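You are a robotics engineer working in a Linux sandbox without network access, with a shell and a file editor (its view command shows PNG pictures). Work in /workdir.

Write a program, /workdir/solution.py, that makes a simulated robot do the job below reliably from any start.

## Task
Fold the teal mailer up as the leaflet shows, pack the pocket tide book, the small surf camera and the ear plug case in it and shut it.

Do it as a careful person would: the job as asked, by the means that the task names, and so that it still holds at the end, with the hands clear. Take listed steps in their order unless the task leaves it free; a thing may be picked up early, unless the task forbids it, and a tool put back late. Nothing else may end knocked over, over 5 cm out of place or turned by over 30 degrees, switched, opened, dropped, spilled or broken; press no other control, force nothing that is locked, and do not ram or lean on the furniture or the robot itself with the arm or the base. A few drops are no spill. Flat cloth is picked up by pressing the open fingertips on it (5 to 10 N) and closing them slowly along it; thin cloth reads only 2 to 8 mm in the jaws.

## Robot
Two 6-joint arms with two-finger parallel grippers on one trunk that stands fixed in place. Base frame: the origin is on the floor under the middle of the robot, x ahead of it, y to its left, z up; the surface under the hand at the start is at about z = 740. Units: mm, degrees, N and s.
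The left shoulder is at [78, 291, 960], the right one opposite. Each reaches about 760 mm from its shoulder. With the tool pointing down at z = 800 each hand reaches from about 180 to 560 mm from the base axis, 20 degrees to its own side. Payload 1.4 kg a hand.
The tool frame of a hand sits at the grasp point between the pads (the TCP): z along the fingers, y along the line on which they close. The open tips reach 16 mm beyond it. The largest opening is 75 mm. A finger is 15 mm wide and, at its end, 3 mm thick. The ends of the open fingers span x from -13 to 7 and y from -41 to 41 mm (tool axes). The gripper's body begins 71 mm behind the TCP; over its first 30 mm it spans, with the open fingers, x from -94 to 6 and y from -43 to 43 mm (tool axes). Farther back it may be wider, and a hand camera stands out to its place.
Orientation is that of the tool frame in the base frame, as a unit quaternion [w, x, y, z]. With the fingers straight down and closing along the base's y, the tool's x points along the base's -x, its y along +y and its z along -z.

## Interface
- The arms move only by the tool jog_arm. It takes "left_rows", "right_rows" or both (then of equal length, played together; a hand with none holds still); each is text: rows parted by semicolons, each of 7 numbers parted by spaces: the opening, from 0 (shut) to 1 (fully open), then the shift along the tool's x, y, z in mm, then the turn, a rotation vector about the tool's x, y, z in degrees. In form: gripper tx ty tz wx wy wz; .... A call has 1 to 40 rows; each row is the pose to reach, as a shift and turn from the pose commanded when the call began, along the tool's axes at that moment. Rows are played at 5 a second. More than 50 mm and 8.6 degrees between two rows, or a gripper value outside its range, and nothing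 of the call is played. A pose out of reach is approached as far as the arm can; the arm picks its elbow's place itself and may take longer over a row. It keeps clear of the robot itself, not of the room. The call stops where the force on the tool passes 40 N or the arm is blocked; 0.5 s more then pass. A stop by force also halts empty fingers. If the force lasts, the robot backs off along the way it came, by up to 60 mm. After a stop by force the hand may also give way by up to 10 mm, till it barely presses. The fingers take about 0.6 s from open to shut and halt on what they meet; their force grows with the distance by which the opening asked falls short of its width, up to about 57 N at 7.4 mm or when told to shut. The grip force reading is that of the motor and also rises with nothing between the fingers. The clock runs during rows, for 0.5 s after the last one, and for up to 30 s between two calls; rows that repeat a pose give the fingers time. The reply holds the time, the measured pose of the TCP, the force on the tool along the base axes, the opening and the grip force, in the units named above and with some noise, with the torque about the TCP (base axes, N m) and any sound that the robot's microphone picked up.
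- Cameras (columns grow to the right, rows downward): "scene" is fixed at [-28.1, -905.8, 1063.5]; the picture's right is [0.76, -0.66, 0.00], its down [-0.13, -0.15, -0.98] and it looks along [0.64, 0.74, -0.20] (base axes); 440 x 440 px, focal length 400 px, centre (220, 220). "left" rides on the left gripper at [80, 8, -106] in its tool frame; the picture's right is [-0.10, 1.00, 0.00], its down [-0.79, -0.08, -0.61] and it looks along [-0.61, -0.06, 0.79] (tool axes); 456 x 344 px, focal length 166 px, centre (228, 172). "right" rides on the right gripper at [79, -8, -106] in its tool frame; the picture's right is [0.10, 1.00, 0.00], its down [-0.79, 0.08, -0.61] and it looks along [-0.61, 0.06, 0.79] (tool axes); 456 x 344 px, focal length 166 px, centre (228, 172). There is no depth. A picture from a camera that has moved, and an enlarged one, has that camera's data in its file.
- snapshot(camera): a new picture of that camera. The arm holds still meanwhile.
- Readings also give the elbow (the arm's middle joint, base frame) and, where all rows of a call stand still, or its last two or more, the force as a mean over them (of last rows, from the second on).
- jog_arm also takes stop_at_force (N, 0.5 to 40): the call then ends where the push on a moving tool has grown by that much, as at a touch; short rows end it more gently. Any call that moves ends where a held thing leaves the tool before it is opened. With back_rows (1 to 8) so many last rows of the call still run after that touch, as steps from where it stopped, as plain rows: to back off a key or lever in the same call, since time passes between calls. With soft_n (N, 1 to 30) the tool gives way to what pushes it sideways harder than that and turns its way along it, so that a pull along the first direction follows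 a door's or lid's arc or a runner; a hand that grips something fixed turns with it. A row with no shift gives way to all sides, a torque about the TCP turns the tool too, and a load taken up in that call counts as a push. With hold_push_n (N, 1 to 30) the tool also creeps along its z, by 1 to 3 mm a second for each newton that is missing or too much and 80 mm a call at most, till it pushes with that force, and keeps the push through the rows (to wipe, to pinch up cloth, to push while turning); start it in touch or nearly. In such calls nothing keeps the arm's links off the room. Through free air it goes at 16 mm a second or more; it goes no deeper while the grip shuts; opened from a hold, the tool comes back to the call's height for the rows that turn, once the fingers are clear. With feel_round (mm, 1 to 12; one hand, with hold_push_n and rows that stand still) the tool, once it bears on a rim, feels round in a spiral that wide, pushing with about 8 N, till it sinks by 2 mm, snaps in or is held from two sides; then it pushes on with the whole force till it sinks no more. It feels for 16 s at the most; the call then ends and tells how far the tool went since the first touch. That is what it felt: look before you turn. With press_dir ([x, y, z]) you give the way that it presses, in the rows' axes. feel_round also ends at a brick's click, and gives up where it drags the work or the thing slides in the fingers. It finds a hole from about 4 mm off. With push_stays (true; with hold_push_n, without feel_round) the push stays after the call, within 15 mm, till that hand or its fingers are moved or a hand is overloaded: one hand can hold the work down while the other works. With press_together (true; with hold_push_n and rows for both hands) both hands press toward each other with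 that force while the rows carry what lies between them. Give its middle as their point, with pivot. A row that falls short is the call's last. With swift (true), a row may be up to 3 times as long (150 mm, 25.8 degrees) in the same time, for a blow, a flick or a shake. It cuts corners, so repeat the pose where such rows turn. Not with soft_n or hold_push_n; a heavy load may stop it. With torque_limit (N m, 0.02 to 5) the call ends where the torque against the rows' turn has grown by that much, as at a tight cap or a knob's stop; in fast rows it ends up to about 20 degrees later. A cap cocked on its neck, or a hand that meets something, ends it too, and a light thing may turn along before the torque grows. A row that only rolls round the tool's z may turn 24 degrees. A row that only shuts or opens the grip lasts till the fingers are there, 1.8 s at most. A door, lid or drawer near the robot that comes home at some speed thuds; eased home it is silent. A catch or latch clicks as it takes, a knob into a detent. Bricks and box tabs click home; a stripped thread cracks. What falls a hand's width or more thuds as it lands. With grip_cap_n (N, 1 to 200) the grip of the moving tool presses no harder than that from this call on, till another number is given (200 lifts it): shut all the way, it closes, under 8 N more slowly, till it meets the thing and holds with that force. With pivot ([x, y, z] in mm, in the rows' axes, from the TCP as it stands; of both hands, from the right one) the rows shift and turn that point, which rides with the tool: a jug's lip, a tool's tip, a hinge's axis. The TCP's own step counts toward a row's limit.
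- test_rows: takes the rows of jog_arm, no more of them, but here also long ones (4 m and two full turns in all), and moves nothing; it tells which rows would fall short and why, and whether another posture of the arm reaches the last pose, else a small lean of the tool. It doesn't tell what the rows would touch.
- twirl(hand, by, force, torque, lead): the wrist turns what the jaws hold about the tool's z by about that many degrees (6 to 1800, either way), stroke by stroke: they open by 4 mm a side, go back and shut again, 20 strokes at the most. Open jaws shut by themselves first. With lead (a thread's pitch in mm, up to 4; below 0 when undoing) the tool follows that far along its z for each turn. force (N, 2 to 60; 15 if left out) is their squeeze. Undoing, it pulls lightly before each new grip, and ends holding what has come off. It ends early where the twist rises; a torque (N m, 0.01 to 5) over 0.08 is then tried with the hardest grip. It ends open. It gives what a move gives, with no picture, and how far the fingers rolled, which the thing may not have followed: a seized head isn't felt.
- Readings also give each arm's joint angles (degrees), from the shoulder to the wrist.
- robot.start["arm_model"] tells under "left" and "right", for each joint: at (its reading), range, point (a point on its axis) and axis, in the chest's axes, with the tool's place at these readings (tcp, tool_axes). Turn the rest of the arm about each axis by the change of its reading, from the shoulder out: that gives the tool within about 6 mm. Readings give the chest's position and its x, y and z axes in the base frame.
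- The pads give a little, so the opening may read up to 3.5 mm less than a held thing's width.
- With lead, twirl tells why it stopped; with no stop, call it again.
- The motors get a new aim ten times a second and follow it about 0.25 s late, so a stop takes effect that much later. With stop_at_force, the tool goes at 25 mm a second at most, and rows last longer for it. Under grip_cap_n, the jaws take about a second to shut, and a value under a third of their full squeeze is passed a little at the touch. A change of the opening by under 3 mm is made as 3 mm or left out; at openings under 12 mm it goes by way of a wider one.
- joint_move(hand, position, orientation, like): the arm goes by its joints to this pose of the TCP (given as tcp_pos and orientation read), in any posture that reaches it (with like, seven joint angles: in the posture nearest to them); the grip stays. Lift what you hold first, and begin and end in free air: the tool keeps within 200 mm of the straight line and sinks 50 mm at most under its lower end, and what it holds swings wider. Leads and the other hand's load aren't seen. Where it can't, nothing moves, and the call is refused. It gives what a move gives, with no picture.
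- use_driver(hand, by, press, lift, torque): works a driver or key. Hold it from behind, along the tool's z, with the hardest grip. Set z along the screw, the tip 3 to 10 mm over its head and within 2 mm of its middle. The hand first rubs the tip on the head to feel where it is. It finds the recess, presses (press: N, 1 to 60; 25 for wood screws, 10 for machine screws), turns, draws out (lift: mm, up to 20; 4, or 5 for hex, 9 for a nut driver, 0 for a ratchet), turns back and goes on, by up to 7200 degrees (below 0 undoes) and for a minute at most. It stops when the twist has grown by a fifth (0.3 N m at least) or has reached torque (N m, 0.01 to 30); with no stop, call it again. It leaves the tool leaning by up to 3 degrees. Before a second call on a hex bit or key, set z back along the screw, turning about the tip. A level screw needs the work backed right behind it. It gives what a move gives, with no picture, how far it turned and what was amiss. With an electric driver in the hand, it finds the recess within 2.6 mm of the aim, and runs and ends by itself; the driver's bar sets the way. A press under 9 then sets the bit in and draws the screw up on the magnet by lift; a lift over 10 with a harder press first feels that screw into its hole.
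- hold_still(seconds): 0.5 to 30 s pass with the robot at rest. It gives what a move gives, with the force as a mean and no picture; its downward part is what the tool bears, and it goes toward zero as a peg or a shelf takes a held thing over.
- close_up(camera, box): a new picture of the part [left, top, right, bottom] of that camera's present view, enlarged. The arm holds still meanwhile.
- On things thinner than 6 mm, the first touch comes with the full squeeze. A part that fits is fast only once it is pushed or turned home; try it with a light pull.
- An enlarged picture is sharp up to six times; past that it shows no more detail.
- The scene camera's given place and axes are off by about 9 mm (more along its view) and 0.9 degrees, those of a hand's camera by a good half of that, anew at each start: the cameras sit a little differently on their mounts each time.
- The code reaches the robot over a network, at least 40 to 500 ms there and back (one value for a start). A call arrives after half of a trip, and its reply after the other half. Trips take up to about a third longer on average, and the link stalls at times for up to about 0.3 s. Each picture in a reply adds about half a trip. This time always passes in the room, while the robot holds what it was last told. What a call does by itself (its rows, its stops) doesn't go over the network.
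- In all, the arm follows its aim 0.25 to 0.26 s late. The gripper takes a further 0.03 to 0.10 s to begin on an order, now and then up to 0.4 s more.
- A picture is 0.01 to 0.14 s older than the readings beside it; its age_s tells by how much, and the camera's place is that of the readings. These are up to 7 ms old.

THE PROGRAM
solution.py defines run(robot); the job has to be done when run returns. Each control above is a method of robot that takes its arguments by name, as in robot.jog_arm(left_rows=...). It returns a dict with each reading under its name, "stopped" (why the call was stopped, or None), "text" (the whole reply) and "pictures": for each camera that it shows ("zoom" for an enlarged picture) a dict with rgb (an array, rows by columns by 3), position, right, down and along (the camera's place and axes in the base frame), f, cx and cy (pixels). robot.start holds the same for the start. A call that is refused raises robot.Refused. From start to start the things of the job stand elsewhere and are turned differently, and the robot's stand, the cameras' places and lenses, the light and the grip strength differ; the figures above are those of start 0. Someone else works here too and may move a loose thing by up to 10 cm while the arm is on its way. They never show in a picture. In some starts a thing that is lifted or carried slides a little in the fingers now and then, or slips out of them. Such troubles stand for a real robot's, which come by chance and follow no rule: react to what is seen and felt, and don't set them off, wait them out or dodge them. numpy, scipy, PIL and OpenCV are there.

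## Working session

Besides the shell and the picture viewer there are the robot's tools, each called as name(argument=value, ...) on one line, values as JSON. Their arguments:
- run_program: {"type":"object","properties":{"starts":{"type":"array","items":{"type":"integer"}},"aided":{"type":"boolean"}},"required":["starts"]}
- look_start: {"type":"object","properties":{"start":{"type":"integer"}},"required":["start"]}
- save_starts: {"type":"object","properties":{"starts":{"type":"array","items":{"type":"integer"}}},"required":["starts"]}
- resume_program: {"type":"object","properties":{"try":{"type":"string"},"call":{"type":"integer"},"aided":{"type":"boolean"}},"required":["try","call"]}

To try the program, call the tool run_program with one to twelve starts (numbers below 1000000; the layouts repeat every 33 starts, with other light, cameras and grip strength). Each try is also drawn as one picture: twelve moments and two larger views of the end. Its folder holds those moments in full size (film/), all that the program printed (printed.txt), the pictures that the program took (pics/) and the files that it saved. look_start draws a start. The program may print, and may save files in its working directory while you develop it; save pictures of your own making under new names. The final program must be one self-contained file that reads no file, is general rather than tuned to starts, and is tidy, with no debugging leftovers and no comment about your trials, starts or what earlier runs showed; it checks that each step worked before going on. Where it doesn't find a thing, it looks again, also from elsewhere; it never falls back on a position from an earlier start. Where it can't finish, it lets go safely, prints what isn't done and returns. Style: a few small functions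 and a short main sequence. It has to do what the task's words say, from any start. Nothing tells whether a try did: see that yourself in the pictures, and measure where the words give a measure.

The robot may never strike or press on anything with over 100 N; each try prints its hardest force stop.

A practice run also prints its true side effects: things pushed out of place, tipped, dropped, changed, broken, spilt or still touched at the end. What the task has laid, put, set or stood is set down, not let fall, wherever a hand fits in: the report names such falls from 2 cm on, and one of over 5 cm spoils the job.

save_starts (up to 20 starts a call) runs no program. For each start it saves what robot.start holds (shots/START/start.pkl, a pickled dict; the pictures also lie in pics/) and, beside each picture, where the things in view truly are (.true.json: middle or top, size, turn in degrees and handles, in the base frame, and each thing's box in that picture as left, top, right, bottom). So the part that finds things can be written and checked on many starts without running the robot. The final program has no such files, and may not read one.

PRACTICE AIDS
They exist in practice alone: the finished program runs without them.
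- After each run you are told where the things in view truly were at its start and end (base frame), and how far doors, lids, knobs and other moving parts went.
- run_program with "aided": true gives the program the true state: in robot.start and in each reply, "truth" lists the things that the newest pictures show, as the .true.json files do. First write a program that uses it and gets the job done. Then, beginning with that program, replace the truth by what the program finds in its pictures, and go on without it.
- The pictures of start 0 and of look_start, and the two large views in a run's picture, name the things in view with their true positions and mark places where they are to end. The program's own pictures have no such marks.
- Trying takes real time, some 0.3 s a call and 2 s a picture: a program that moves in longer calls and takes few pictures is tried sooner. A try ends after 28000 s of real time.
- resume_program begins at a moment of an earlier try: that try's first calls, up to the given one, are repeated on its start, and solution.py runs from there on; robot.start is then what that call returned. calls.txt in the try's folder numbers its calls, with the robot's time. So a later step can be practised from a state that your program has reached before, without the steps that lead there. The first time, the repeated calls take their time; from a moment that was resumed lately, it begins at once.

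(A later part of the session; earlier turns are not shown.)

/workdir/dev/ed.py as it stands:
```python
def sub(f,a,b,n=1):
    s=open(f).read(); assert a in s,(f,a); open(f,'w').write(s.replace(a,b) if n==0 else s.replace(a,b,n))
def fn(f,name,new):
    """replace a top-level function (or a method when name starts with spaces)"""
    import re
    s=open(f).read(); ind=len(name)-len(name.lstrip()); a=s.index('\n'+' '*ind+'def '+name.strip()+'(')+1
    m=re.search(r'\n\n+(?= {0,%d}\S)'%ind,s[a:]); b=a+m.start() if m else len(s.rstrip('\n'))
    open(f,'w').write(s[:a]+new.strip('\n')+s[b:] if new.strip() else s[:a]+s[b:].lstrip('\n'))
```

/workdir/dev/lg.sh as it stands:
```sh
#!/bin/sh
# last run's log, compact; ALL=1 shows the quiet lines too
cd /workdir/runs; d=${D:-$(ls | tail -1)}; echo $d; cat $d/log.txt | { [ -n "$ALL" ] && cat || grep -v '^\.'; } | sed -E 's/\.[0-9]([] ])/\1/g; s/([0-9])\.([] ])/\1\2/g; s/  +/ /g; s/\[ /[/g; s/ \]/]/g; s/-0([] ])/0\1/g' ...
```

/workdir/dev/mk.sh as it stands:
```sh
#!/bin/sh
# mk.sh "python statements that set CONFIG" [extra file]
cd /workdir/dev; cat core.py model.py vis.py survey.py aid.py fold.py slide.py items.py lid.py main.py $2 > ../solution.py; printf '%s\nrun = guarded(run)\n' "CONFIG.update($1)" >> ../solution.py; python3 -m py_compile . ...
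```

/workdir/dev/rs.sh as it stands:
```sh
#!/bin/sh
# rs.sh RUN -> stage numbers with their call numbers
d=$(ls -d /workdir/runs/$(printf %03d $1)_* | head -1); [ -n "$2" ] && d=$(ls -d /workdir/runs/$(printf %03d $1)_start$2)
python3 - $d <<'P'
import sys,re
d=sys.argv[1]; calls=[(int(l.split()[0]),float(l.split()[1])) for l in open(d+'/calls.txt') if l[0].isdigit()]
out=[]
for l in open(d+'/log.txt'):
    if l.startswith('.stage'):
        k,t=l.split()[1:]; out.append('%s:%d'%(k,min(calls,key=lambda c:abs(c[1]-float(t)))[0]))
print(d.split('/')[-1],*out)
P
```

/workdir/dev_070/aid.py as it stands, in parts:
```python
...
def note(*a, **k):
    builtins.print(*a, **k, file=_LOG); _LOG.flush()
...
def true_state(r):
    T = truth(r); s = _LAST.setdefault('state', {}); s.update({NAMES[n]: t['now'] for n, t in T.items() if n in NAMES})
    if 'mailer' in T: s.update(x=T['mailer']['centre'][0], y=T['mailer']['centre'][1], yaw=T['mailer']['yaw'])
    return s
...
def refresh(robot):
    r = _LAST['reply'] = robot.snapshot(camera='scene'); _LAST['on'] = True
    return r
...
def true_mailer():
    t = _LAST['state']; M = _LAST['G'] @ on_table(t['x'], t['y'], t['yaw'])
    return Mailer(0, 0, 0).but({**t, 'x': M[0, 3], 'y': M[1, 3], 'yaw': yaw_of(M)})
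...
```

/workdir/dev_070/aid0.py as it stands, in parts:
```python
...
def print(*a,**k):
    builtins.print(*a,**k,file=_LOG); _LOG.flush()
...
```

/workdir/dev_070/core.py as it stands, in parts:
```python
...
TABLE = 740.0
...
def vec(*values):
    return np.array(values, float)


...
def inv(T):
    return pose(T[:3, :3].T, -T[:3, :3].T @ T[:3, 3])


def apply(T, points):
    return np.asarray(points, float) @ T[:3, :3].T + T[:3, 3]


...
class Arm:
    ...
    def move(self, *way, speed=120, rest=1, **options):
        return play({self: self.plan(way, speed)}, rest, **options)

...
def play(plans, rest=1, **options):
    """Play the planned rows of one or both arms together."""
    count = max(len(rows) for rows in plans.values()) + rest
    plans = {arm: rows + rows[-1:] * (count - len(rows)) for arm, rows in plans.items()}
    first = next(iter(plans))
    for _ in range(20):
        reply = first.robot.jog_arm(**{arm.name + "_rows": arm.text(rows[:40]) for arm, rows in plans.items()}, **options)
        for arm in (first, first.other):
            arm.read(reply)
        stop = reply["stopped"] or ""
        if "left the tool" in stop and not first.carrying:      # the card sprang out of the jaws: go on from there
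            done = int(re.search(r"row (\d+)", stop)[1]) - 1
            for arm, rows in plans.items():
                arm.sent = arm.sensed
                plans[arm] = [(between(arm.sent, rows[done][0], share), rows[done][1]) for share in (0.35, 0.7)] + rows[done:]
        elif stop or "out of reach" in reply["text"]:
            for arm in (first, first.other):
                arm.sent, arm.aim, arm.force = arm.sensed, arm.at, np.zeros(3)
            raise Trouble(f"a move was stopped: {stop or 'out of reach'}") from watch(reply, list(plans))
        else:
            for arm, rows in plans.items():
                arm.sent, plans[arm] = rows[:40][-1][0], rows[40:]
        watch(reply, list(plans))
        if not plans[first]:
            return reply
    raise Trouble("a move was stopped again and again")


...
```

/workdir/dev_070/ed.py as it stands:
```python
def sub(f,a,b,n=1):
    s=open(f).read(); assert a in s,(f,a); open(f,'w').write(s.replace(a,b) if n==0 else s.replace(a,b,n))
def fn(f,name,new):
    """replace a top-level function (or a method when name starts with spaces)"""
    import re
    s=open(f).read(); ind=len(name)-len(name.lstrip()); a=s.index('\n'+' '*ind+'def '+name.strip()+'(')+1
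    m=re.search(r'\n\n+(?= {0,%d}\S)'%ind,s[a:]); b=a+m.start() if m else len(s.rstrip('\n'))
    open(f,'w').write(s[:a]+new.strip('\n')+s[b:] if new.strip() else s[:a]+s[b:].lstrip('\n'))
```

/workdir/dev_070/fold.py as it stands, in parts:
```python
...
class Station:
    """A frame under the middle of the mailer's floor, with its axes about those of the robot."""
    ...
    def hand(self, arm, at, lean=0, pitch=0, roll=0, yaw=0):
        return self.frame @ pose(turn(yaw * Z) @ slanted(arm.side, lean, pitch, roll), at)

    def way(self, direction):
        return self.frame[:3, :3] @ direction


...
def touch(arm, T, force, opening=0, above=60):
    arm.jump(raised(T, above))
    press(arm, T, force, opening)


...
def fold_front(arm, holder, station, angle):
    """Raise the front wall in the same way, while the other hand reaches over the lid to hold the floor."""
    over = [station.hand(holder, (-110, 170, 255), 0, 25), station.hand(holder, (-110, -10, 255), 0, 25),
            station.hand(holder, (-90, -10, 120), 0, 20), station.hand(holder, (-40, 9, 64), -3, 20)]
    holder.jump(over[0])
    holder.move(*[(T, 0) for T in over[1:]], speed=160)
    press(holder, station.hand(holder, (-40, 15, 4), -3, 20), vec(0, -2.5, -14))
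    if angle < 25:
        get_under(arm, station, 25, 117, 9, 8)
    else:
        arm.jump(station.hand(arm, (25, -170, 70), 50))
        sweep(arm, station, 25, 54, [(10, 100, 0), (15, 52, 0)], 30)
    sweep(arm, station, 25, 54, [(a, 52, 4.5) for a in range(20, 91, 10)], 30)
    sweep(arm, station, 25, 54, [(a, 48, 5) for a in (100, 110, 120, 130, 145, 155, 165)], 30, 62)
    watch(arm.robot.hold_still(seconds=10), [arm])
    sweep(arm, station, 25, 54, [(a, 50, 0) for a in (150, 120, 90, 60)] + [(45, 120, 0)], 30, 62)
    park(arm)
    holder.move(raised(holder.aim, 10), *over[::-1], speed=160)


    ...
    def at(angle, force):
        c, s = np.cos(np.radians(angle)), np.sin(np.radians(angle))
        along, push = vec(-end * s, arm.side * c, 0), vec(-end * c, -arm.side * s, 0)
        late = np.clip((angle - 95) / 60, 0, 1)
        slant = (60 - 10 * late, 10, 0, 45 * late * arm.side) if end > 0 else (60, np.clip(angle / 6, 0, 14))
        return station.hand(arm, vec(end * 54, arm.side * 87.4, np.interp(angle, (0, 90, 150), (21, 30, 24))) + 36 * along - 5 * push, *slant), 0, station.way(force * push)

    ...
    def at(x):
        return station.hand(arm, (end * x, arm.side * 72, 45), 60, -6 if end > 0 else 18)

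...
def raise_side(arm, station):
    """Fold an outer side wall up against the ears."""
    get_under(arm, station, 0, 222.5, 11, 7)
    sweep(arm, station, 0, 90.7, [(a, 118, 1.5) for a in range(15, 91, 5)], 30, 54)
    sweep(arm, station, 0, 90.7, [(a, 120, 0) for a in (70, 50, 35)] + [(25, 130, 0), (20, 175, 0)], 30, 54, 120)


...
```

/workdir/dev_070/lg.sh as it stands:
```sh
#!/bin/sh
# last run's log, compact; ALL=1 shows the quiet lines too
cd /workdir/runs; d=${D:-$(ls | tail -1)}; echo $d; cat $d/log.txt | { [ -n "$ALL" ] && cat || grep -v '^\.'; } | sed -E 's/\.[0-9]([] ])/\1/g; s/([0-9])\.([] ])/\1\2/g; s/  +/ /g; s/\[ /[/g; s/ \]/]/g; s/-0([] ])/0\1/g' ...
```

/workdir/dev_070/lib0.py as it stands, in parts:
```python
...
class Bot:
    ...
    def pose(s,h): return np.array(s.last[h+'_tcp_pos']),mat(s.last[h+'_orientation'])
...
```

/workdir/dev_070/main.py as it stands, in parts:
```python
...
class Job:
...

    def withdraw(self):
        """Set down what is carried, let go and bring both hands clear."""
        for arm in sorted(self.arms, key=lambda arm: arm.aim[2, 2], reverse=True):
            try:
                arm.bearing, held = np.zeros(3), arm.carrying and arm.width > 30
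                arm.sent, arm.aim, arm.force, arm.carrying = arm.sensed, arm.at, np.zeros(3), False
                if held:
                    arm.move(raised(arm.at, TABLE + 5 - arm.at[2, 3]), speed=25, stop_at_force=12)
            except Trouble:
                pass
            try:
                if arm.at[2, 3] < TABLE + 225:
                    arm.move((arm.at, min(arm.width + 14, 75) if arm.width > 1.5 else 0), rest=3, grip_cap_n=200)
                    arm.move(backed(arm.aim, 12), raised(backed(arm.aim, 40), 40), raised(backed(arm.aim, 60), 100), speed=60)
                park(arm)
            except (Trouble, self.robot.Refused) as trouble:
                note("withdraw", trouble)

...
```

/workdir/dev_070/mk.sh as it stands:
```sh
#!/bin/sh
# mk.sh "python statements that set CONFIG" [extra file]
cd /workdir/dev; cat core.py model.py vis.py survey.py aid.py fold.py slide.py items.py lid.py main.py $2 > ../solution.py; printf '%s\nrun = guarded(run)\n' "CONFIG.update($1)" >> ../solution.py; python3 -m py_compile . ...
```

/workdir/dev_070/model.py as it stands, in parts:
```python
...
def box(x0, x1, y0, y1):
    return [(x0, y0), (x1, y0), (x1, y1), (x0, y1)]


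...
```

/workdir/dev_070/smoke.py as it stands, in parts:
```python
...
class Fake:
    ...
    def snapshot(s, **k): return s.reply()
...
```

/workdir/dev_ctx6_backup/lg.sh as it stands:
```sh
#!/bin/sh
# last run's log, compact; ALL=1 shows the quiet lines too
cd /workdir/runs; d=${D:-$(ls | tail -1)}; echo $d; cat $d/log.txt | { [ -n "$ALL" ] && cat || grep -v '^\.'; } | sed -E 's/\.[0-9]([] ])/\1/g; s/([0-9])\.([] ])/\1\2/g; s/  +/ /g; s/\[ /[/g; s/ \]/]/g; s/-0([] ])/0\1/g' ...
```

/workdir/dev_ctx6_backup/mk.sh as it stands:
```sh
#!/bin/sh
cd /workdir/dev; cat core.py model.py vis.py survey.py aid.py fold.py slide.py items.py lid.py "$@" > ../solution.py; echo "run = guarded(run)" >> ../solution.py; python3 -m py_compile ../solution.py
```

resume_program(try="070_start18", call=198, aided=true)

```text
start 18: the program ran to its end; ended at 746 s after 266 calls; force stops 0; side effects: lost mailer is still touched; picture: runs/072_start18/film.png
truly, at the start (base frame, mm): teal mailer middle [433.0, 79.0, 741.0], turned 175.0 degrees; pocket tide book middle [633.0, 312.0, 748.0], turned 135.0 degrees; teal mailer inside top [432.0, 75.0, 743.0], turned 175.0 degrees; small surf camera middle [420.0, -291.0, 752.0], turned 172.0 degrees; ear plug case middle [297.0, 305.0, 749.0], turned -176.0 degrees; teal mailer right back ear middle [315.0, 4.0, 741.0], turned to 0.0 degrees (shut 90.0, open 0.0); teal mailer right lid wing middle [316.0, -82.0, 741.0], turned to 0.0 degrees (shut 90.0, open 0.0); teal mailer right wall top middle [276.0, 92.0, 741.0], turned to -0.0 degrees (shut 90.0, open 0.0); teal mailer right inner wall middle [242.0, 95.0, 741.0], turned to -0.0 degrees (shut 90.0, open 0.0); teal mailer right outer wall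 middle [311.0, 89.0, 741.0], turned to -0.0 degrees (shut 90.0, open 0.0); teal mailer right front ear middle [329.0, 172.0, 741.0], turned to -0.0 degrees (shut 90.0, open 0.0); teal mailer back wall middle [426.0, -7.0, 741.0], turned to -0.0 degrees (shut 90.0, open 0.0); teal mailer lid middle [418.0, -90.0, 741.0], turned to -0.0 degrees (shut 90.0, open 0.0); teal mailer front wall middle [440.0, 164.0, 741.0], turned to 0.0 degrees (shut 90.0, open 0.0); teal mailer tuck flap middle [412.0, -170.0, 741.0], turned to -0.0 degrees (shut 90.0, open 0.0); teal mailer left lid wing middle [521.0, -99.0, 741.0], turned to 0.0 degrees (shut 90.0, open 0.0)
truly, at the end (base frame, mm): teal mailer middle [400.0, 85.0, 741.0], turned 10.0 degrees; pocket tide book middle [432.0, 553.0, 748.0], turned -180.0 degrees; teal mailer inside top [400.0, 89.0, 743.0], turned 10.0 degrees; ear plug case middle [342.0, 551.0, 749.0], turned -178.0 degrees; teal mailer front wall middle [415.0, 1.0, 743.0], turned to 3.3 degrees (shut 90.0, open 0.0); teal mailer back wall middle [391.0, 140.0, 773.0], turned to 85.9 degrees (shut 90.0, open 0.0); teal mailer left outer wall middle [280.0, 64.0, 742.0], turned to 0.2 degrees (shut 90.0, open 0.0); teal mailer left back ear middle [282.0, 132.0, 771.0], turned to -26.2 degrees (shut 90.0, open 0.0); teal mailer lid middle [390.0, 146.0, 857.0], turned to -0.3 degrees (shut 90.0, open 0.0); teal mailer right front ear middle [524.0, 21.0, 743.0], turned to 0.1 degrees (shut 90.0, open 0.0); teal mailer left wall top middle [245.0, 58.0, 742.0], turned to 0.1 degrees (shut 90.0, open 0.0); teal mailer left front ear middle [305.0, -17.0, 743.0], turned to 0.1 degrees (shut 90.0, open 0.0); teal mailer left lid wing middle [289.0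, 129.0, 857.0], turned to 0.1 degrees (shut 90.0, open 0.0); teal mailer left inner wall middle [212.0, 52.0, 742.0], turned to -0.1 degrees (shut 90.0, open 0.0); teal mailer right back ear middle [496.0, 169.0, 771.0], turned to -26.2 degrees (shut 90.0, open 0.0); teal mailer right outer wall middle [521.0, 105.0, 742.0], turned to 0.1 degrees (shut 90.0, open 0.0)
truly, parts that move: teal mailer right back ear turns from 90 (shut) to 0 (open) degrees: 0 at the start, -26.7 to 0 on the way, -26.2 at the end; teal mailer right lid wing turns from 90 (shut) to 0 (open) degrees: 0 at the start, -1.4 to 0 on the way, -1.4 at the end; teal mailer right wall top turns from 90 (shut) to 0 (open) degrees: -0 at the start, -0 to -0 on the way, -0 at the end; teal mailer right inner wall turns from 90 (shut) to 0 (open) degrees: -0 at the start, -0 to -0 on the way, -0 at the end; teal mailer right outer wall turns from 90 (shut) to 0 (open) degrees: -0 at the start, -0 to 0.2 on the way, 0.1 at the end; teal mailer right front ear turns from 90 (shut) to 0 (open) degrees: -0 at the start, -0 to 0.3 on the way, 0.1 at the end; teal mailer back wall turns from 90 (shut) to 0 (open) degrees: -0 at the start, -0 to 91 on the way, 85.9 at the end; teal mailer lid turns from 90 (shut) to 0 (open) degrees: -0 at the start, -0.5 to -0 on the way, -0.3 at the end
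ERR KeyError()
```

```bash
cd /workdir/dev; grep "^T\|^rest" ../runs/072*/log.txt | cut -c1-150 | sort -s -k2,5
```

```text
Traceback (most recent call last):
rest 1.6
rest 1.6
rest 1.7
rest 1.8
rest 1.9
T 12 8 12 1 [-11.3   6.5] [-39.9  39.4] fr2 y81
T 12 8 12 1 [-12.9   6.5] [-31.4  30.6] fr2 y83
T 12 8 12 1 [-15.7   6.1] [-39.7  39. ] fr3 y85
rest 2.1
rest 2.3
rest 2.6
rest 2.6
T 3 8 12 2 [-11.2   6.3] [-16.9  11. ] fr13 y82
T 3 8 12 2 [-13.    6.5] [-20.   12.7] fr14 y83
T 3 8 12 2 [-15.3   6.3] [-22.2  15.9] fr16 y85
rest 3.2
rest 3.3
rest 3.3
rest 3.6
rest 4.0
T 6 10 12 1 [-7.1  6.6] [-16.7  12.9] fr15 y81
T 6 10 12 1 [-12.7   6.9] [-21.   14.1] fr16 y83
T 6 10 12 1 [-14.3   6.6] [-24.4  17.4] fr17 y85
T 6 8 10 0.4 [-6.1  5.8] [-9.1  8. ] fr10 y77
T 6 8 10 0.4 [-11.7   6.2] [-17.    8.7] fr10 y82
T 6 8 10 0.4 [-13.6   6.1] [-20.   11.7] fr4 y84
T 6 8 16 0.4 [-4.9  6.5] [-8.8  7.2] fr9 y77
T 6 8 16 0.4 [-11.    6.5] [-36.6  28.6] fr1 y81
T 6 8 16 0.4 [-13.    6.2] [-18.5  11.9] fr12 y83
T 9 6 12 0.6 [-5.5  6.2] [-5.9 10.3] fr9 y77
T 9 6 12 0.6 [-10.9   6.3] [-12.2  11.2] fr10 y82
T 9 6 12 0.6 [-12.6   6.2] [-29.5  27.7] fr3 y83
T 9 8 10 0.6 [-5.4  6.3] [-8.2  9.7] fr11 y77
T 9 8 10 0.6 [-11.    6.3] [-39.4  34. ] fr2 y81
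T 9 8 10 0.6 [-13.5   6.1] [-18.4  13.9] fr14 y83
T 9 8 16 0.6 [-4.1  6.5] [-7.4  8. ] fr9 y76
T 9 8 16 0.6 [-10.8   6.3] [-38.6  33.8] fr2 y81
T 9 8 16 0.6 [-13.1   6.5] [-31.4  24.5] fr2 y83
```

```bash
cd /workdir/dev; cat > x1.py <<'E'
def trials(arm, x, edge, name):
    side, opening = arm.side, 30
    arm.bearing = vec(0, side * opening / 2, 0)
    def pad(y, z, lean, pitch, yaw): return station.hand(arm, (x, side * y, level + z), lean, pitch, 0, side * yaw) @ pose(p=-arm.bearing)
    def now(): return apply(inv(station.frame) @ arm.at, arm.bearing)[1:] * (side, 1) - (edge, level)
    for rise, push, lean, up in [(3, 7, 12, 2), (3, 5, 12, 1), (3, 7, 12, 0), (7, 6, 12, 1), (12, 6, 16, 1), (3, 7, 18, 2)] * 4:
        level = 0; true_state(refresh(arm.robot)); station = Station(true_mailer()); inward = station.way(-side * Y)
        touch(arm, pad(edge + 9, 1, lean, -4, -6), -5 * Z, opening, 40)
        level = apply(arm.at, arm.bearing)[2] - TABLE - 5
        arm.move((pad(edge, 1, lean, -4, -6), opening, push * inward - 3 * Z), speed=30); a = now()
        arm.move(*[(pad(edge, rise, *slant), opening, push * inward + Z * up) for slant in ((lean, -4, -6), (22, 27, 0), (45, 28, 15))], speed=55)
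        b = now()
        arm.move((pad(edge - 15, 16, 48, 10, 5), opening, Z), speed=60)
        f = true_state(arm.robot.snapshot(camera=arm.name))
        note('T', rise, push, lean, up, a, b, *['%.1f' % f[n] for n in name], 'y%.0f' % f['y'])
        arm.move((pad(edge + 25, 20, 40, 20, 5), opening), speed=80)
    raise KeyError
def get_under(arm, station, x, edge, *a):
    trials(arm, x, edge, ('back', 'lid', 'tuck') if edge > 250 else [(n, -arm.side) for n in ('outer', 'top', 'inner')])
E
./mk.sh 'resume=("070_start18",5)' x1.py
```

```text
(no output)
```

resume_program(try="070_start18", call=173, aided=true)

```text
start 18: the program ran to its end; ended at 569 s after 219 calls; force stops 0; side effects: lost mailer is still touched; picture: runs/073_start18/film.png
truly, at the start (base frame, mm): teal mailer middle [433.0, 79.0, 741.0], turned 175.0 degrees; pocket tide book middle [633.0, 312.0, 748.0], turned 135.0 degrees; teal mailer inside top [432.0, 75.0, 743.0], turned 175.0 degrees; small surf camera middle [420.0, -291.0, 752.0], turned 172.0 degrees; ear plug case middle [297.0, 305.0, 749.0], turned -176.0 degrees; teal mailer right back ear middle [315.0, 4.0, 741.0], turned to 0.0 degrees (shut 90.0, open 0.0); teal mailer right lid wing middle [316.0, -82.0, 741.0], turned to 0.0 degrees (shut 90.0, open 0.0); teal mailer right wall top middle [276.0, 92.0, 741.0], turned to -0.0 degrees (shut 90.0, open 0.0); teal mailer right inner wall middle [242.0, 95.0, 741.0], turned to -0.0 degrees (shut 90.0, open 0.0); teal mailer right outer wall middle [311.0, 89.0, 741.0], turned to -0.0 degrees (shut 90.0, open 0.0); teal mailer right front ear middle [329.0, 172.0, 741.0], turned to -0.0 degrees (shut 90.0, open 0.0); teal mailer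 back wall middle [426.0, -7.0, 741.0], turned to -0.0 degrees (shut 90.0, open 0.0); teal mailer lid middle [418.0, -90.0, 741.0], turned to -0.0 degrees (shut 90.0, open 0.0); teal mailer front wall middle [440.0, 164.0, 741.0], turned to 0.0 degrees (shut 90.0, open 0.0); teal mailer tuck flap middle [412.0, -170.0, 741.0], turned to -0.0 degrees (shut 90.0, open 0.0); teal mailer left lid wing middle [521.0, -99.0, 741.0], turned to 0.0 degrees (shut 90.0, open 0.0)
truly, at the end (base frame, mm): teal mailer middle [398.0, 66.0, 741.0], turned 9.0 degrees; pocket tide book middle [432.0, 553.0, 748.0], turned -180.0 degrees; teal mailer inside top [398.0, 70.0, 743.0], turned 9.0 degrees; small surf camera middle [326.0, -343.0, 752.0], turned -91.0 degrees; ear plug case middle [342.0, 551.0, 749.0], turned -178.0 degrees; teal mailer front wall middle [411.0, -18.0, 742.0], turned to 0.3 degrees (shut 90.0, open 0.0); teal mailer tuck flap middle [360.0, 313.0, 742.0], turned to 1.3 degrees (shut 90.0, open 0.0); teal mailer back wall middle [385.0, 151.0, 742.0], turned to 0.0 degrees (shut 90.0, open 0.0); teal mailer right front ear middle [521.0, 0.0, 742.0], turned to 0.5 degrees (shut 90.0, open 0.0); teal mailer right outer wall middle [519.0, 85.0, 742.0], turned to 0.8 degrees (shut 90.0, open 0.0); teal mailer left outer wall middle [277.0, 47.0, 742.0], turned to 0.2 degrees (shut 90.0, open 0.0); teal mailer lid middle [372.0, 234.0, 742.0], turned to -0.0 degrees (shut 90.0, open 0.0); teal mailer right back ear middle [495.0, 166.0, 742.0], turned to 0.3 degrees (shut 90.0, open 0.0); teal mailer right wall top middle [554.0, 90.0, 742.0], turned to 0.1 degrees (shut 90.0, open 0.0); teal mailer left back ear middle [275.0, 132.0, 742.0], turned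 to 0.1 degrees (shut 90.0, open 0.0); teal mailer right lid wing middle [474.0, 249.0, 742.0], turned to 0.0 degrees (shut 90.0, open 0.0)
truly, parts that move: teal mailer right back ear turns from 90 (shut) to 0 (open) degrees: 0 at the start, 0 to 0.4 on the way, 0.3 at the end; teal mailer right lid wing turns from 90 (shut) to 0 (open) degrees: 0 at the start, 0 to 0.1 on the way, 0 at the end; teal mailer right wall top turns from 90 (shut) to 0 (open) degrees: -0 at the start, -0 to 0.2 on the way, 0.1 at the end; teal mailer right inner wall turns from 90 (shut) to 0 (open) degrees: -0 at the start, -0 to -0 on the way, 0 at the end; teal mailer right outer wall turns from 90 (shut) to 0 (open) degrees: -0 at the start, -0 to 0.8 on the way, 0.8 at the end; teal mailer right front ear turns from 90 (shut) to 0 (open) degrees: -0 at the start, -0 to 0.6 on the way, 0.5 at the end; teal mailer back wall turns from 90 (shut) to 0 (open) degrees: -0 at the start, -0 to 5.8 on the way, 0 at the end; teal mailer lid turns from 90 (shut) to 0 (open) degrees: -0 at the start, -0 to 5 on the way, -0 at the end
ERR KeyError()
```

```bash
cd /workdir/dev; grep "^T " ../runs/073*/log.txt | cut -c1-150 | sort -s -k2,5; ./mk.sh 'resume=("070_start18",10)' x1.py
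```

```text
T 12 6 16 1 [-0.4  6.1] [-18.4  16. ] 4.7 4.0 1.6 y74
T 12 6 16 1 [-0.2  5.8] [-23.3  15.4] 4.8 4.1 1.8 y71
T 12 6 16 1 [-0.4  5.9] [-21.9  15.6] 4.9 4.0 1.7 y69
T 12 6 16 1 [-0.4  5.7] [-19.9  16.5] 4.8 4.0 1.5 y66
T 3 5 12 1 [-0.3  5.7] [-18.9   6.1] 4.7 3.9 1.2 y76
T 3 5 12 1 [-0.1  5.7] [-3.7  4.3] 4.8 4.0 1.2 y72
T 3 5 12 1 [-0.4  5.6] [-16.4   6.7] 4.8 4.0 1.3 y70
T 3 5 12 1 [-0.7  5.3] [-16.6   6.9] 4.4 3.9 1.2 y67
T 3 7 12 0 [-1.6  5.7] [-25.9   5.5] 4.6 3.8 1.5 y74
T 3 7 12 0 [-0.8  5.9] [-27.    5.3] 4.7 3.9 1.5 y71
T 3 7 12 0 [-1.1  5.8] [-27.5   5.2] 4.9 4.1 1.7 y69
T 3 7 12 0 [-0.7  5.7] [-26.4   5.6] 4.8 4.0 1.6 y67
T 3 7 12 2 [-1.4  5.5] [-5.4  5.7] 4.8 4.0 1.0 y76
T 3 7 12 2 [-1.3  5.8] [-30.7  10.7] 4.8 4.0 1.8 y72
T 3 7 12 2 [-0.6  5.8] [-29.7  10.4] 5.1 4.2 1.8 y70
T 3 7 12 2 [-1.1  5.8] [-27.2  10.8] 5.0 4.1 1.8 y68
T 3 7 18 2 [-0.9  6. ] [-29.5  10.8] 4.8 4.0 1.8 y73
T 3 7 18 2 [-0.6  5.8] [-26.1  10.6] 5.0 4.1 1.6 y70
T 3 7 18 2 [-0.6  6.3] [-26.5  11. ] 4.9 4.1 1.6 y68
T 3 7 18 2 [0.2 5.7] [-28.3  10.2] 5.0 4.1 1.8 y66
T 7 6 12 1 [-0.6  5.6] [-24.2  10.4] 4.8 4.0 1.6 y74
T 7 6 12 1 [-0.4  5.6] [-22.1  10.9] 4.9 4.2 1.6 y71
T 7 6 12 1 [-1.1  5.9] [-4.6  8.5] 4.6 3.8 1.2 y69
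T 7 6 12 1 [-1.   5.7] [-5.1  7.7] 4.7 4.0 1.1 y67
```

resume_program(try="070_start18", call=320, aided=true)

```text
start 18: the program ran to its end; ended at 938 s after 220 calls; force stops 1, the hardest at 40 N; side effects: lost mailer is still touched; picture: runs/074_start18/film.png
truly, at the start (base frame, mm): teal mailer middle [433.0, 79.0, 741.0], turned 175.0 degrees; pocket tide book middle [633.0, 312.0, 748.0], turned 135.0 degrees; teal mailer inside top [432.0, 75.0, 743.0], turned 175.0 degrees; small surf camera middle [420.0, -291.0, 752.0], turned 172.0 degrees; ear plug case middle [297.0, 305.0, 749.0], turned -176.0 degrees; teal mailer right back ear middle [315.0, 4.0, 741.0], turned to 0.0 degrees (shut 90.0, open 0.0); teal mailer right lid wing middle [316.0, -82.0, 741.0], turned to 0.0 degrees (shut 90.0, open 0.0); teal mailer right wall top middle [276.0, 92.0, 741.0], turned to -0.0 degrees (shut 90.0, open 0.0); teal mailer right inner wall middle [242.0, 95.0, 741.0], turned to -0.0 degrees (shut 90.0, open 0.0); teal mailer right outer wall middle [311.0, 89.0, 741.0], turned to -0.0 degrees (shut 90.0, open 0.0); teal mailer right front ear middle [329.0, 172.0, 741.0], turned to -0.0 degrees (shut 90.0, open 0.0); teal mailer back wall middle [426.0, -7.0, 741.0], turned to -0.0 degrees (shut 90.0, open 0.0); teal mailer lid middle [418.0, -90.0, 741.0], turned to -0.0 degrees (shut 90.0, open 0.0); teal mailer front wall middle [440.0, 164.0, 741.0], turned to 0.0 degrees (shut 90.0, open 0.0); teal mailer tuck flap middle [412.0, -170.0, 741.0], turned to -0.0 degrees (shut 90.0, open 0.0); teal mailer left lid wing middle [521.0, -99.0, 741.0], turned to 0.0 degrees (shut 90.0, open 0.0)
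truly, at the end (base frame, mm): teal mailer middle [435.0, 88.0, 741.0], turned -92.0 degrees; pocket tide book middle [432.0, 553.0, 748.0], turned -180.0 degrees; teal mailer inside top [439.0, 88.0, 743.0], turned -92.0 degrees; small surf camera middle [326.0, -343.0, 752.0], turned -91.0 degrees; ear plug case middle [342.0, 551.0, 749.0], turned -178.0 degrees; teal mailer front wall middle [379.0, 90.0, 773.0], turned to 86.5 degrees (shut 90.0, open 0.0); teal mailer right inner wall middle [428.0, -103.0, 743.0], turned to 1.1 degrees (shut 90.0, open 0.0); teal mailer back wall middle [489.0, 86.0, 773.0], turned to 89.1 degrees (shut 90.0, open 0.0); teal mailer left front ear middle [406.0, 175.0, 773.0], turned to 94.9 degrees (shut 90.0, open 0.0); teal mailer left back ear middle [469.0, 177.0, 772.0], turned to 84.3 degrees (shut 90.0, open 0.0); teal mailer right wall top middle [429.0, -69.0, 742.0], turned to 1.0 degrees (shut 90.0, open 0.0); teal mailer right front ear middle [400.0, 2.0, 773.0], turned to 90.3 degrees (shut 90.0, open 0.0); teal mailer left outer wall middle [439.0, 211.0, 742.0], turned to 0.1 degrees (shut 90.0, open 0.0); teal mailer right back ear middle [462.0, -1.0, 772.0], turned to 87.0 degrees (shut 90.0, open 0.0); teal mailer lid middle [491.0, 86.0, 857.0], turned to -0.6 degrees (shut 90.0, open 0.0); teal mailer right outer wall middle [430.0, -34.0, 742.0], turned to 0.1 degrees (shut 90.0, open 0.0)
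truly, parts that move: teal mailer right back ear turns from 90 (shut) to 0 (open) degrees: 0 at the start, -26.7 to 147.4 on the way, 87 at the end; teal mailer right lid wing turns from 90 (shut) to 0 (open) degrees: 0 at the start, -1.4 to 0 on the way, -0.2 at the end; teal mailer right wall top turns from 90 (shut) to 0 (open) degrees: -0 at the start, -0 to 8.6 on the way, 1 at the end; teal mailer right inner wall turns from 90 (shut) to 0 (open) degrees: -0 at the start, -0.1 to 7.9 on the way, 1.1 at the end; teal mailer right outer wall turns from 90 (shut) to 0 (open) degrees: -0 at the start, -0 to 12.5 on the way, 0.1 at the end; teal mailer right front ear turns from 90 (shut) to 0 (open) degrees: -0 at the start, -25.4 to 153 on the way, 90.3 at the end; teal mailer back wall turns from 90 (shut) to 0 (open) degrees: -0 at the start, -0 to 92.5 on the way, 89.1 at the end; teal mailer lid turns from 90 (shut) to 0 (open) degrees: -0 at the start, -0.9 to -0 on the way, -0.6 at the end
ERR KeyError()
```

```bash
cd /workdir/dev; grep "^T " ../runs/074*/log.txt | cut -c1-150 | sort -s -k2,5
```

```text
T 12 6 16 1 [-2.8  5.8] [-23.1  28.1] 7.5 5.0 4.7 y89
T 12 6 16 1 [-2.5  6. ] [-10.8  20.4] 7.3 4.9 4.5 y89
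T 12 6 16 1 [-2.3  5.8] [-22.9  27.8] 7.5 5.0 4.6 y88
T 12 6 16 1 [-3.1  5.5] [-22.8  28.5] 7.3 4.9 4.5 y88
T 3 5 12 1 [-3.   5.6] [-18.1  14.8] 8.0 4.2 3.7 y89
T 3 5 12 1 [-2.5  5.5] [-17.3  14.5] 8.0 4.2 3.7 y89
T 3 5 12 1 [-2.5  5.8] [-18.3  15.6] 8.1 4.2 3.8 y89
T 3 5 12 1 [-2.4  5.8] [-8.  9.] 8.1 4.0 3.5 y88
T 3 7 12 0 [-3.6  5.7] [-20.9  17.4] 7.4 4.6 4.2 y89
T 3 7 12 0 [-3.1  5.9] [-18.7  15.1] 7.5 4.6 4.2 y89
T 3 7 12 0 [-3.3  5.8] [-19.8  16.3] 7.6 4.8 4.4 y89
T 3 7 12 0 [-4.   5.8] [-21.   18.1] 7.5 4.6 4.3 y88
T 3 7 12 2 [-3.2  5.9] [-24.1  21.9] 7.5 4.9 4.6 y89
T 3 7 12 2 [-3.3  5.5] [-28.3  27.6] 7.5 4.9 4.5 y89
T 3 7 12 2 [-3.2  6.1] [-28.  27.] 7.3 5.0 4.6 y89
T 3 7 12 2 [-3.8  5.7] [-27.2  26.4] 7.2 4.8 4.5 y89
T 3 7 18 2 [-2.7  5.8] [-28.7  27.7] 7.6 4.9 4.6 y89
T 3 7 18 2 [-2.9  6.1] [-10.2  13. ] 7.5 4.8 4.4 y89
T 3 7 18 2 [-3.5  6.1] [-11.1  14.3] 7.6 4.8 4.4 y89
T 3 7 18 2 [-3.4  5.8] [-29.7  29.3] 7.3 4.9 4.5 y88
T 7 6 12 1 [-3.   5.6] [-9.9 14.7] 7.8 4.4 4.0 y89
T 7 6 12 1 [-2.7  5.7] [-22.7  22.6] 7.5 4.8 4.5 y89
T 7 6 12 1 [-2.7  5.7] [-21.4  22.6] 7.5 4.8 4.5 y89
T 7 6 12 1 [-3.6  5.9] [-10.4  16. ] 7.5 4.5 4.1 y88
```

```bash
cd /workdir/dev; python3 - <<'E'
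from ed import *
fn('fold.py','get_under','''
def get_under(arm, station, x, edge, opening=30):
    """Push the outer finger against a flat flap's edge, and twist its corner in under it."""
    arm.bearing, push = vec(0, arm.side * opening / 2, 0), station.way(-7.5 * arm.side * Y)

    def pad(y, z, lean=12, pitch=-4, yaw=-6):
        return station.hand(arm, (x, arm.side * y, z), lean, pitch, 0, arm.side * yaw) @ pose(p=-arm.bearing)

    touch(arm, pad(edge + 9, 1), -5 * Z, opening, 40)
    felt = apply(arm.at, arm.bearing)[2] - TABLE
    arm.move((pad(edge, felt - 4), opening, push - 3 * Z), speed=30)
    arm.move(*[(pad(edge, felt - 2, *slant), opening, push + 2 * Z) for slant in ((), (22, 27, 0), (45, 28, 15))], speed=55)
    arm.move((pad(edge - 15, felt + 6, 48, 10, 5), opening, Z), speed=60)
''')
sub('fold.py','25, 117, 9, 8)','25, 117)')
sub('fold.py','222.5, 11, 7)','222.5)')
E
cat > x1.py <<'E'
_sweep = sweep
def sweep(arm, station, x, crease, path, *a):
    if path[0][0] != 100: return _sweep(arm, station, x, crease, path, *a)
    for p in range(95, 150, 5):
        try: _sweep(arm, station, x, crease, [(p, 48, 5)], *a)
        finally:
            note(p, arm.other.at[:3, 3], true_state(refresh(arm.robot))['front'])
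    raise KeyError
E
./mk.sh 'resume=("070_start18",6),until="turning"' x1.py
```

```text
(no output)
```

resume_program(try="070_start18", call=198, aided=true)

```text
start 18: the program ran to its end; ended at 323 s after 33 calls; force stops 0; side effects: lost mailer is still touched; lost mailer front is still touched; picture: runs/075_start18/film.png
truly, at the start (base frame, mm): teal mailer middle [433.0, 79.0, 741.0], turned 175.0 degrees; pocket tide book middle [633.0, 312.0, 748.0], turned 135.0 degrees; teal mailer inside top [432.0, 75.0, 743.0], turned 175.0 degrees; small surf camera middle [420.0, -291.0, 752.0], turned 172.0 degrees; ear plug case middle [297.0, 305.0, 749.0], turned -176.0 degrees; teal mailer right back ear middle [315.0, 4.0, 741.0], turned to 0.0 degrees (shut 90.0, open 0.0); teal mailer right lid wing middle [316.0, -82.0, 741.0], turned to 0.0 degrees (shut 90.0, open 0.0); teal mailer right wall top middle [276.0, 92.0, 741.0], turned to -0.0 degrees (shut 90.0, open 0.0); teal mailer right inner wall middle [242.0, 95.0, 741.0], turned to -0.0 degrees (shut 90.0, open 0.0); teal mailer right outer wall middle [311.0, 89.0, 741.0], turned to -0.0 degrees (shut 90.0, open 0.0); teal mailer right front ear middle [329.0, 172.0, 741.0], turned to -0.0 degrees (shut 90.0, open 0.0); teal mailer back wall middle [426.0, -7.0, 741.0], turned to -0.0 degrees (shut 90.0, open 0.0); teal mailer lid middle [418.0, -90.0, 741.0], turned to -0.0 degrees (shut 90.0, open 0.0); teal mailer front wall middle [440.0, 164.0, 741.0], turned to 0.0 degrees (shut 90.0, open 0.0); teal mailer tuck flap middle [412.0, -170.0, 741.0], turned to -0.0 degrees (shut 90.0, open 0.0); teal mailer left lid wing middle [521.0, -99.0, 741.0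], turned to 0.0 degrees (shut 90.0, open 0.0)
truly, at the end (base frame, mm): teal mailer middle [395.0, 78.0, 741.0], turned 4.0 degrees; pocket tide book middle [432.0, 553.0, 748.0], turned -180.0 degrees; teal mailer inside top [395.0, 82.0, 743.0], turned 4.0 degrees; ear plug case middle [342.0, 551.0, 749.0], turned -178.0 degrees; teal mailer front wall middle [397.0, 48.0, 761.0], turned to 141.3 degrees (shut 90.0, open 0.0); teal mailer back wall middle [392.0, 133.0, 773.0], turned to 87.1 degrees (shut 90.0, open 0.0); teal mailer left back ear middle [283.0, 137.0, 771.0], turned to -26.7 degrees (shut 90.0, open 0.0); teal mailer left outer wall middle [273.0, 70.0, 741.0], turned to 0.0 degrees (shut 90.0, open 0.0); teal mailer left front ear middle [287.0, 37.0, 765.0], turned to -13.2 degrees (shut 90.0, open 0.0); teal mailer right front ear middle [508.0, 51.0, 765.0], turned to -13.2 degrees (shut 90.0, open 0.0); teal mailer right outer wall middle [518.0, 85.0, 741.0], turned to 0.0 degrees (shut 90.0, open 0.0); teal mailer lid middle [392.0, 138.0, 857.0], turned to -0.4 degrees (shut 90.0, open 0.0); teal mailer left wall top middle [238.0, 67.0, 742.0], turned to 0.3 degrees (shut 90.0, open 0.0); teal mailer left lid wing middle [289.0, 131.0, 857.0], turned to 0.1 degrees (shut 90.0, open 0.0); teal mailer right back ear middle [500.0, 151.0, 771.0], turned to -26.7 degrees (shut 90.0, open 0.0); teal mailer right lid wing middle [494.0, 145.0, 857.0], turned to -1.3 degrees (shut 90.0, open 0.0)
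truly, parts that move: teal mailer right back ear turns from 90 (shut) to 0 (open) degrees: 0 at the start, -26.7 to 0 on the way, -26.7 at the end; teal mailer right lid wing turns from 90 (shut) to 0 (open) degrees: 0 at the start, -1.4 to 0 on the way, -1.3 at the end; teal mailer right wall top turns from 90 (shut) to 0 (open) degrees: -0 at the start, -0 to -0 on the way, -0 at the end; teal mailer right inner wall turns from 90 (shut) to 0 (open) degrees: -0 at the start, -0 to -0 on the way, -0 at the end; teal mailer right outer wall turns from 90 (shut) to 0 (open) degrees: -0 at the start, -0 to 0.1 on the way, 0 at the end; teal mailer right front ear turns from 90 (shut) to 0 (open) degrees: -0 at the start, -13.2 to 0.3 on the way, -13.2 at the end; teal mailer back wall turns from 90 (shut) to 0 (open) degrees: -0 at the start, -0 to 91 on the way, 87.1 at the end; teal mailer lid turns from 90 (shut) to 0 (open) degrees: -0 at the start, -0.5 to -0 on the way, -0.4 at the end
ERR KeyError()
```

```bash
cd /workdir/dev; ALL=1 W=150 ./lg.sh 200 | grep -A26 "touch right" | head -28
```

```text
 touch right -5 5.2
.t299 r[432 -15 750] e[-2 4 5] F[-4 -10 5] w31 H[-2 2 23]
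.t303 r[437 -15 760] e[-2 8 5] F[2 -4 0] w30 H[-3 2 23] fr10
.t306 r[434 -14 757] e[-2 -5 -5] F[-4 -2 0] w30 H[-2 2 22]
.t309 r[428 40 805] e[-5 2 1] F[-2 -5 0] w30 H[-2 2 23] fr92
.t310 r[430 43 803] e[-2 3 1] F[1 -3 2] w30 H[-2 3 23] fr99
95 [360 96 747] 98.9
.t311 r[429 46 802] e[-3 2 0] F[-5 -5 2] w30 H[-2 3 21] fr104
100 [360 96 747] 104.2
.t313 r[430 51 802] e[-2 3 1] F[-2 -4 3] w30 H[-2 2 23] fr110
105 [360 96 747] 109.6
.t314 r[430 55 799] e[-1 2 0] F[-4 -5 2] w30 H[-3 2 22] fr115
110 [360 96 747] 114.9
.t315 r[430 58 797] e[-2 2 0] F[-2 -5 3] w30 H[-2 1 22] fr121
115 [360 96 747] 121.0
.t316 r[429 62 795] e[-2 2 -1] F[-1 -4 4] w30 H[-2 1 24] fr127
120 [360 96 747] 127.2
.t318 r[429 66 791] e[-2 3 -2] F[-2 -4 4] w30 H[-2 2 22] fr134
125 [360 96 747] 134.4
.t319 r[429 67 791] e[-1 0 0] F[-2 -5 4] w30 H[-4 3 22] Rfe-2 Lfe-2
130 [360 96 747] 135.5
.t320 r[429 68 790] e[-1 -1 1] F[-4 -7 6] w30 H[-2 2 21] M(395 78 4 t0) fr137 Rfe-4 Lfe-4
135 [360 96 747] 137.1
.t322 r[430 69 788] e[0 -3 3] F[-4 -8 7] w30 H[-2 2 22] fr140 Rfe-9 Lfe-9
140 [360 96 747] 139.5
.t323 r[430 70 787] e[0 -5 5] F[-4 -9 9] w30 H[-2 2 22] fr141 Rfe-13 Lfe-13
145 [360 96 747] 141.3
```

```bash
cd /workdir/dev; python3 - <<'E'
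from ed import *
sub('fold.py','(100, 110, 120, 130, 145, 155, 165)], 30, 62)','(100, 110, 120, 130, 145, 155, 165)], 30, 62, 35)')
E
cat > sm.py <<'E'
"""sm.py first [last]: what went wrong in these runs"""
import sys,re,glob
a=int(sys.argv[1]); b=int(sys.argv[2]) if len(sys.argv)>2 else 999
for d in sorted(glob.glob('/workdir/runs/*')):
    n=int(d.split('/')[-1][:3])
    if not a<=n<=b: continue
    try: L=[l.rstrip() for l in open(d+'/log.txt') if not l.startswith('.')]
    except OSError: continue
    out=[];touch=[];last='';box=[];see='';ok=''
    for l in L:
        l=re.sub(r'\s+',' ',re.sub(r'\.\d*(?=[\] ]|$)','',l) if not l.startswith('  touch') else l).replace('[ ','[').replace(' ]',']').strip()
        if l.startswith('touch'):
            if l.split()[2] in ('-3.0','-5.0'): touch.append((l.split()[1][0],float(l.split()[3])))
        elif l.startswith('see'):
            see=l; m=re.search(r'err\((\S+) (\S+) (\S+)\)',l)
            bad=[p for p in re.findall(r'([A-Za-z]+)(-?\d+)/(-?\d+)',l) if abs(int(p[1])-int(p[2]))>7 and not (p[0][1:]=='o' and int(p[1])==0)]
            if m and (max(abs(int(m[1])),abs(int(m[2])))>5 or bad): out.append('  ?'+l+' after '+ok[:25])
        elif l.startswith('err'):
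            v=list(map(int,re.findall(r'-?\d+',l)))
            if max(map(abs,v[:2]))>9: out.append('  ?item '+l+' after '+ok[:25])
        elif l.startswith('in box'): box.append(l[7:])
        elif l.startswith('OK'): ok=l[3:]
        elif l.startswith('AGAIN'): out.append('  '+l+' | '+see)
        elif l.startswith(('TROUBLE','withdraw','NOTE')): out.append('  '+l.replace('a move was stopped: ','').replace('the force on the tool passed its limit at','')[:135])
        elif l.startswith('edge'): last=l
        elif 'Error' in l or l.startswith('sight False'): out.append('  '+l[:150])
    tz=' '.join('%s%.0f..%.0f'%(s,min(v),max(v)) for s in 'lr' for v in [[z for a_,z in touch if a_==s]] if v)
    print(d.split('/')[-1],'->',ok,'|',tz,'|',' ; '.join(box)); print(*out,sep='\n') if out else None
E
./mk.sh ""; python3 sm.py 70 70
```

```text
070_start18 -> shutting the lid t1039 | l5..7 r4..5 | [-0 -40 11] 178 0 ; [21 24 12] 138 0 ; [-26 16 15] -93 0
  TROUBLE raising the front wall stopped in row 10 (left hand):  40 N (the readings are from after the stop); the commanded pose is now t
  ?see (433 96 -89) err(1 -2 -1) fr86/136 ba81/80 after raising the front wall t3
  ?see (468 93 -93) err(1 0 -0) li92/109 tu88/91 after folding the lid's right w
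```

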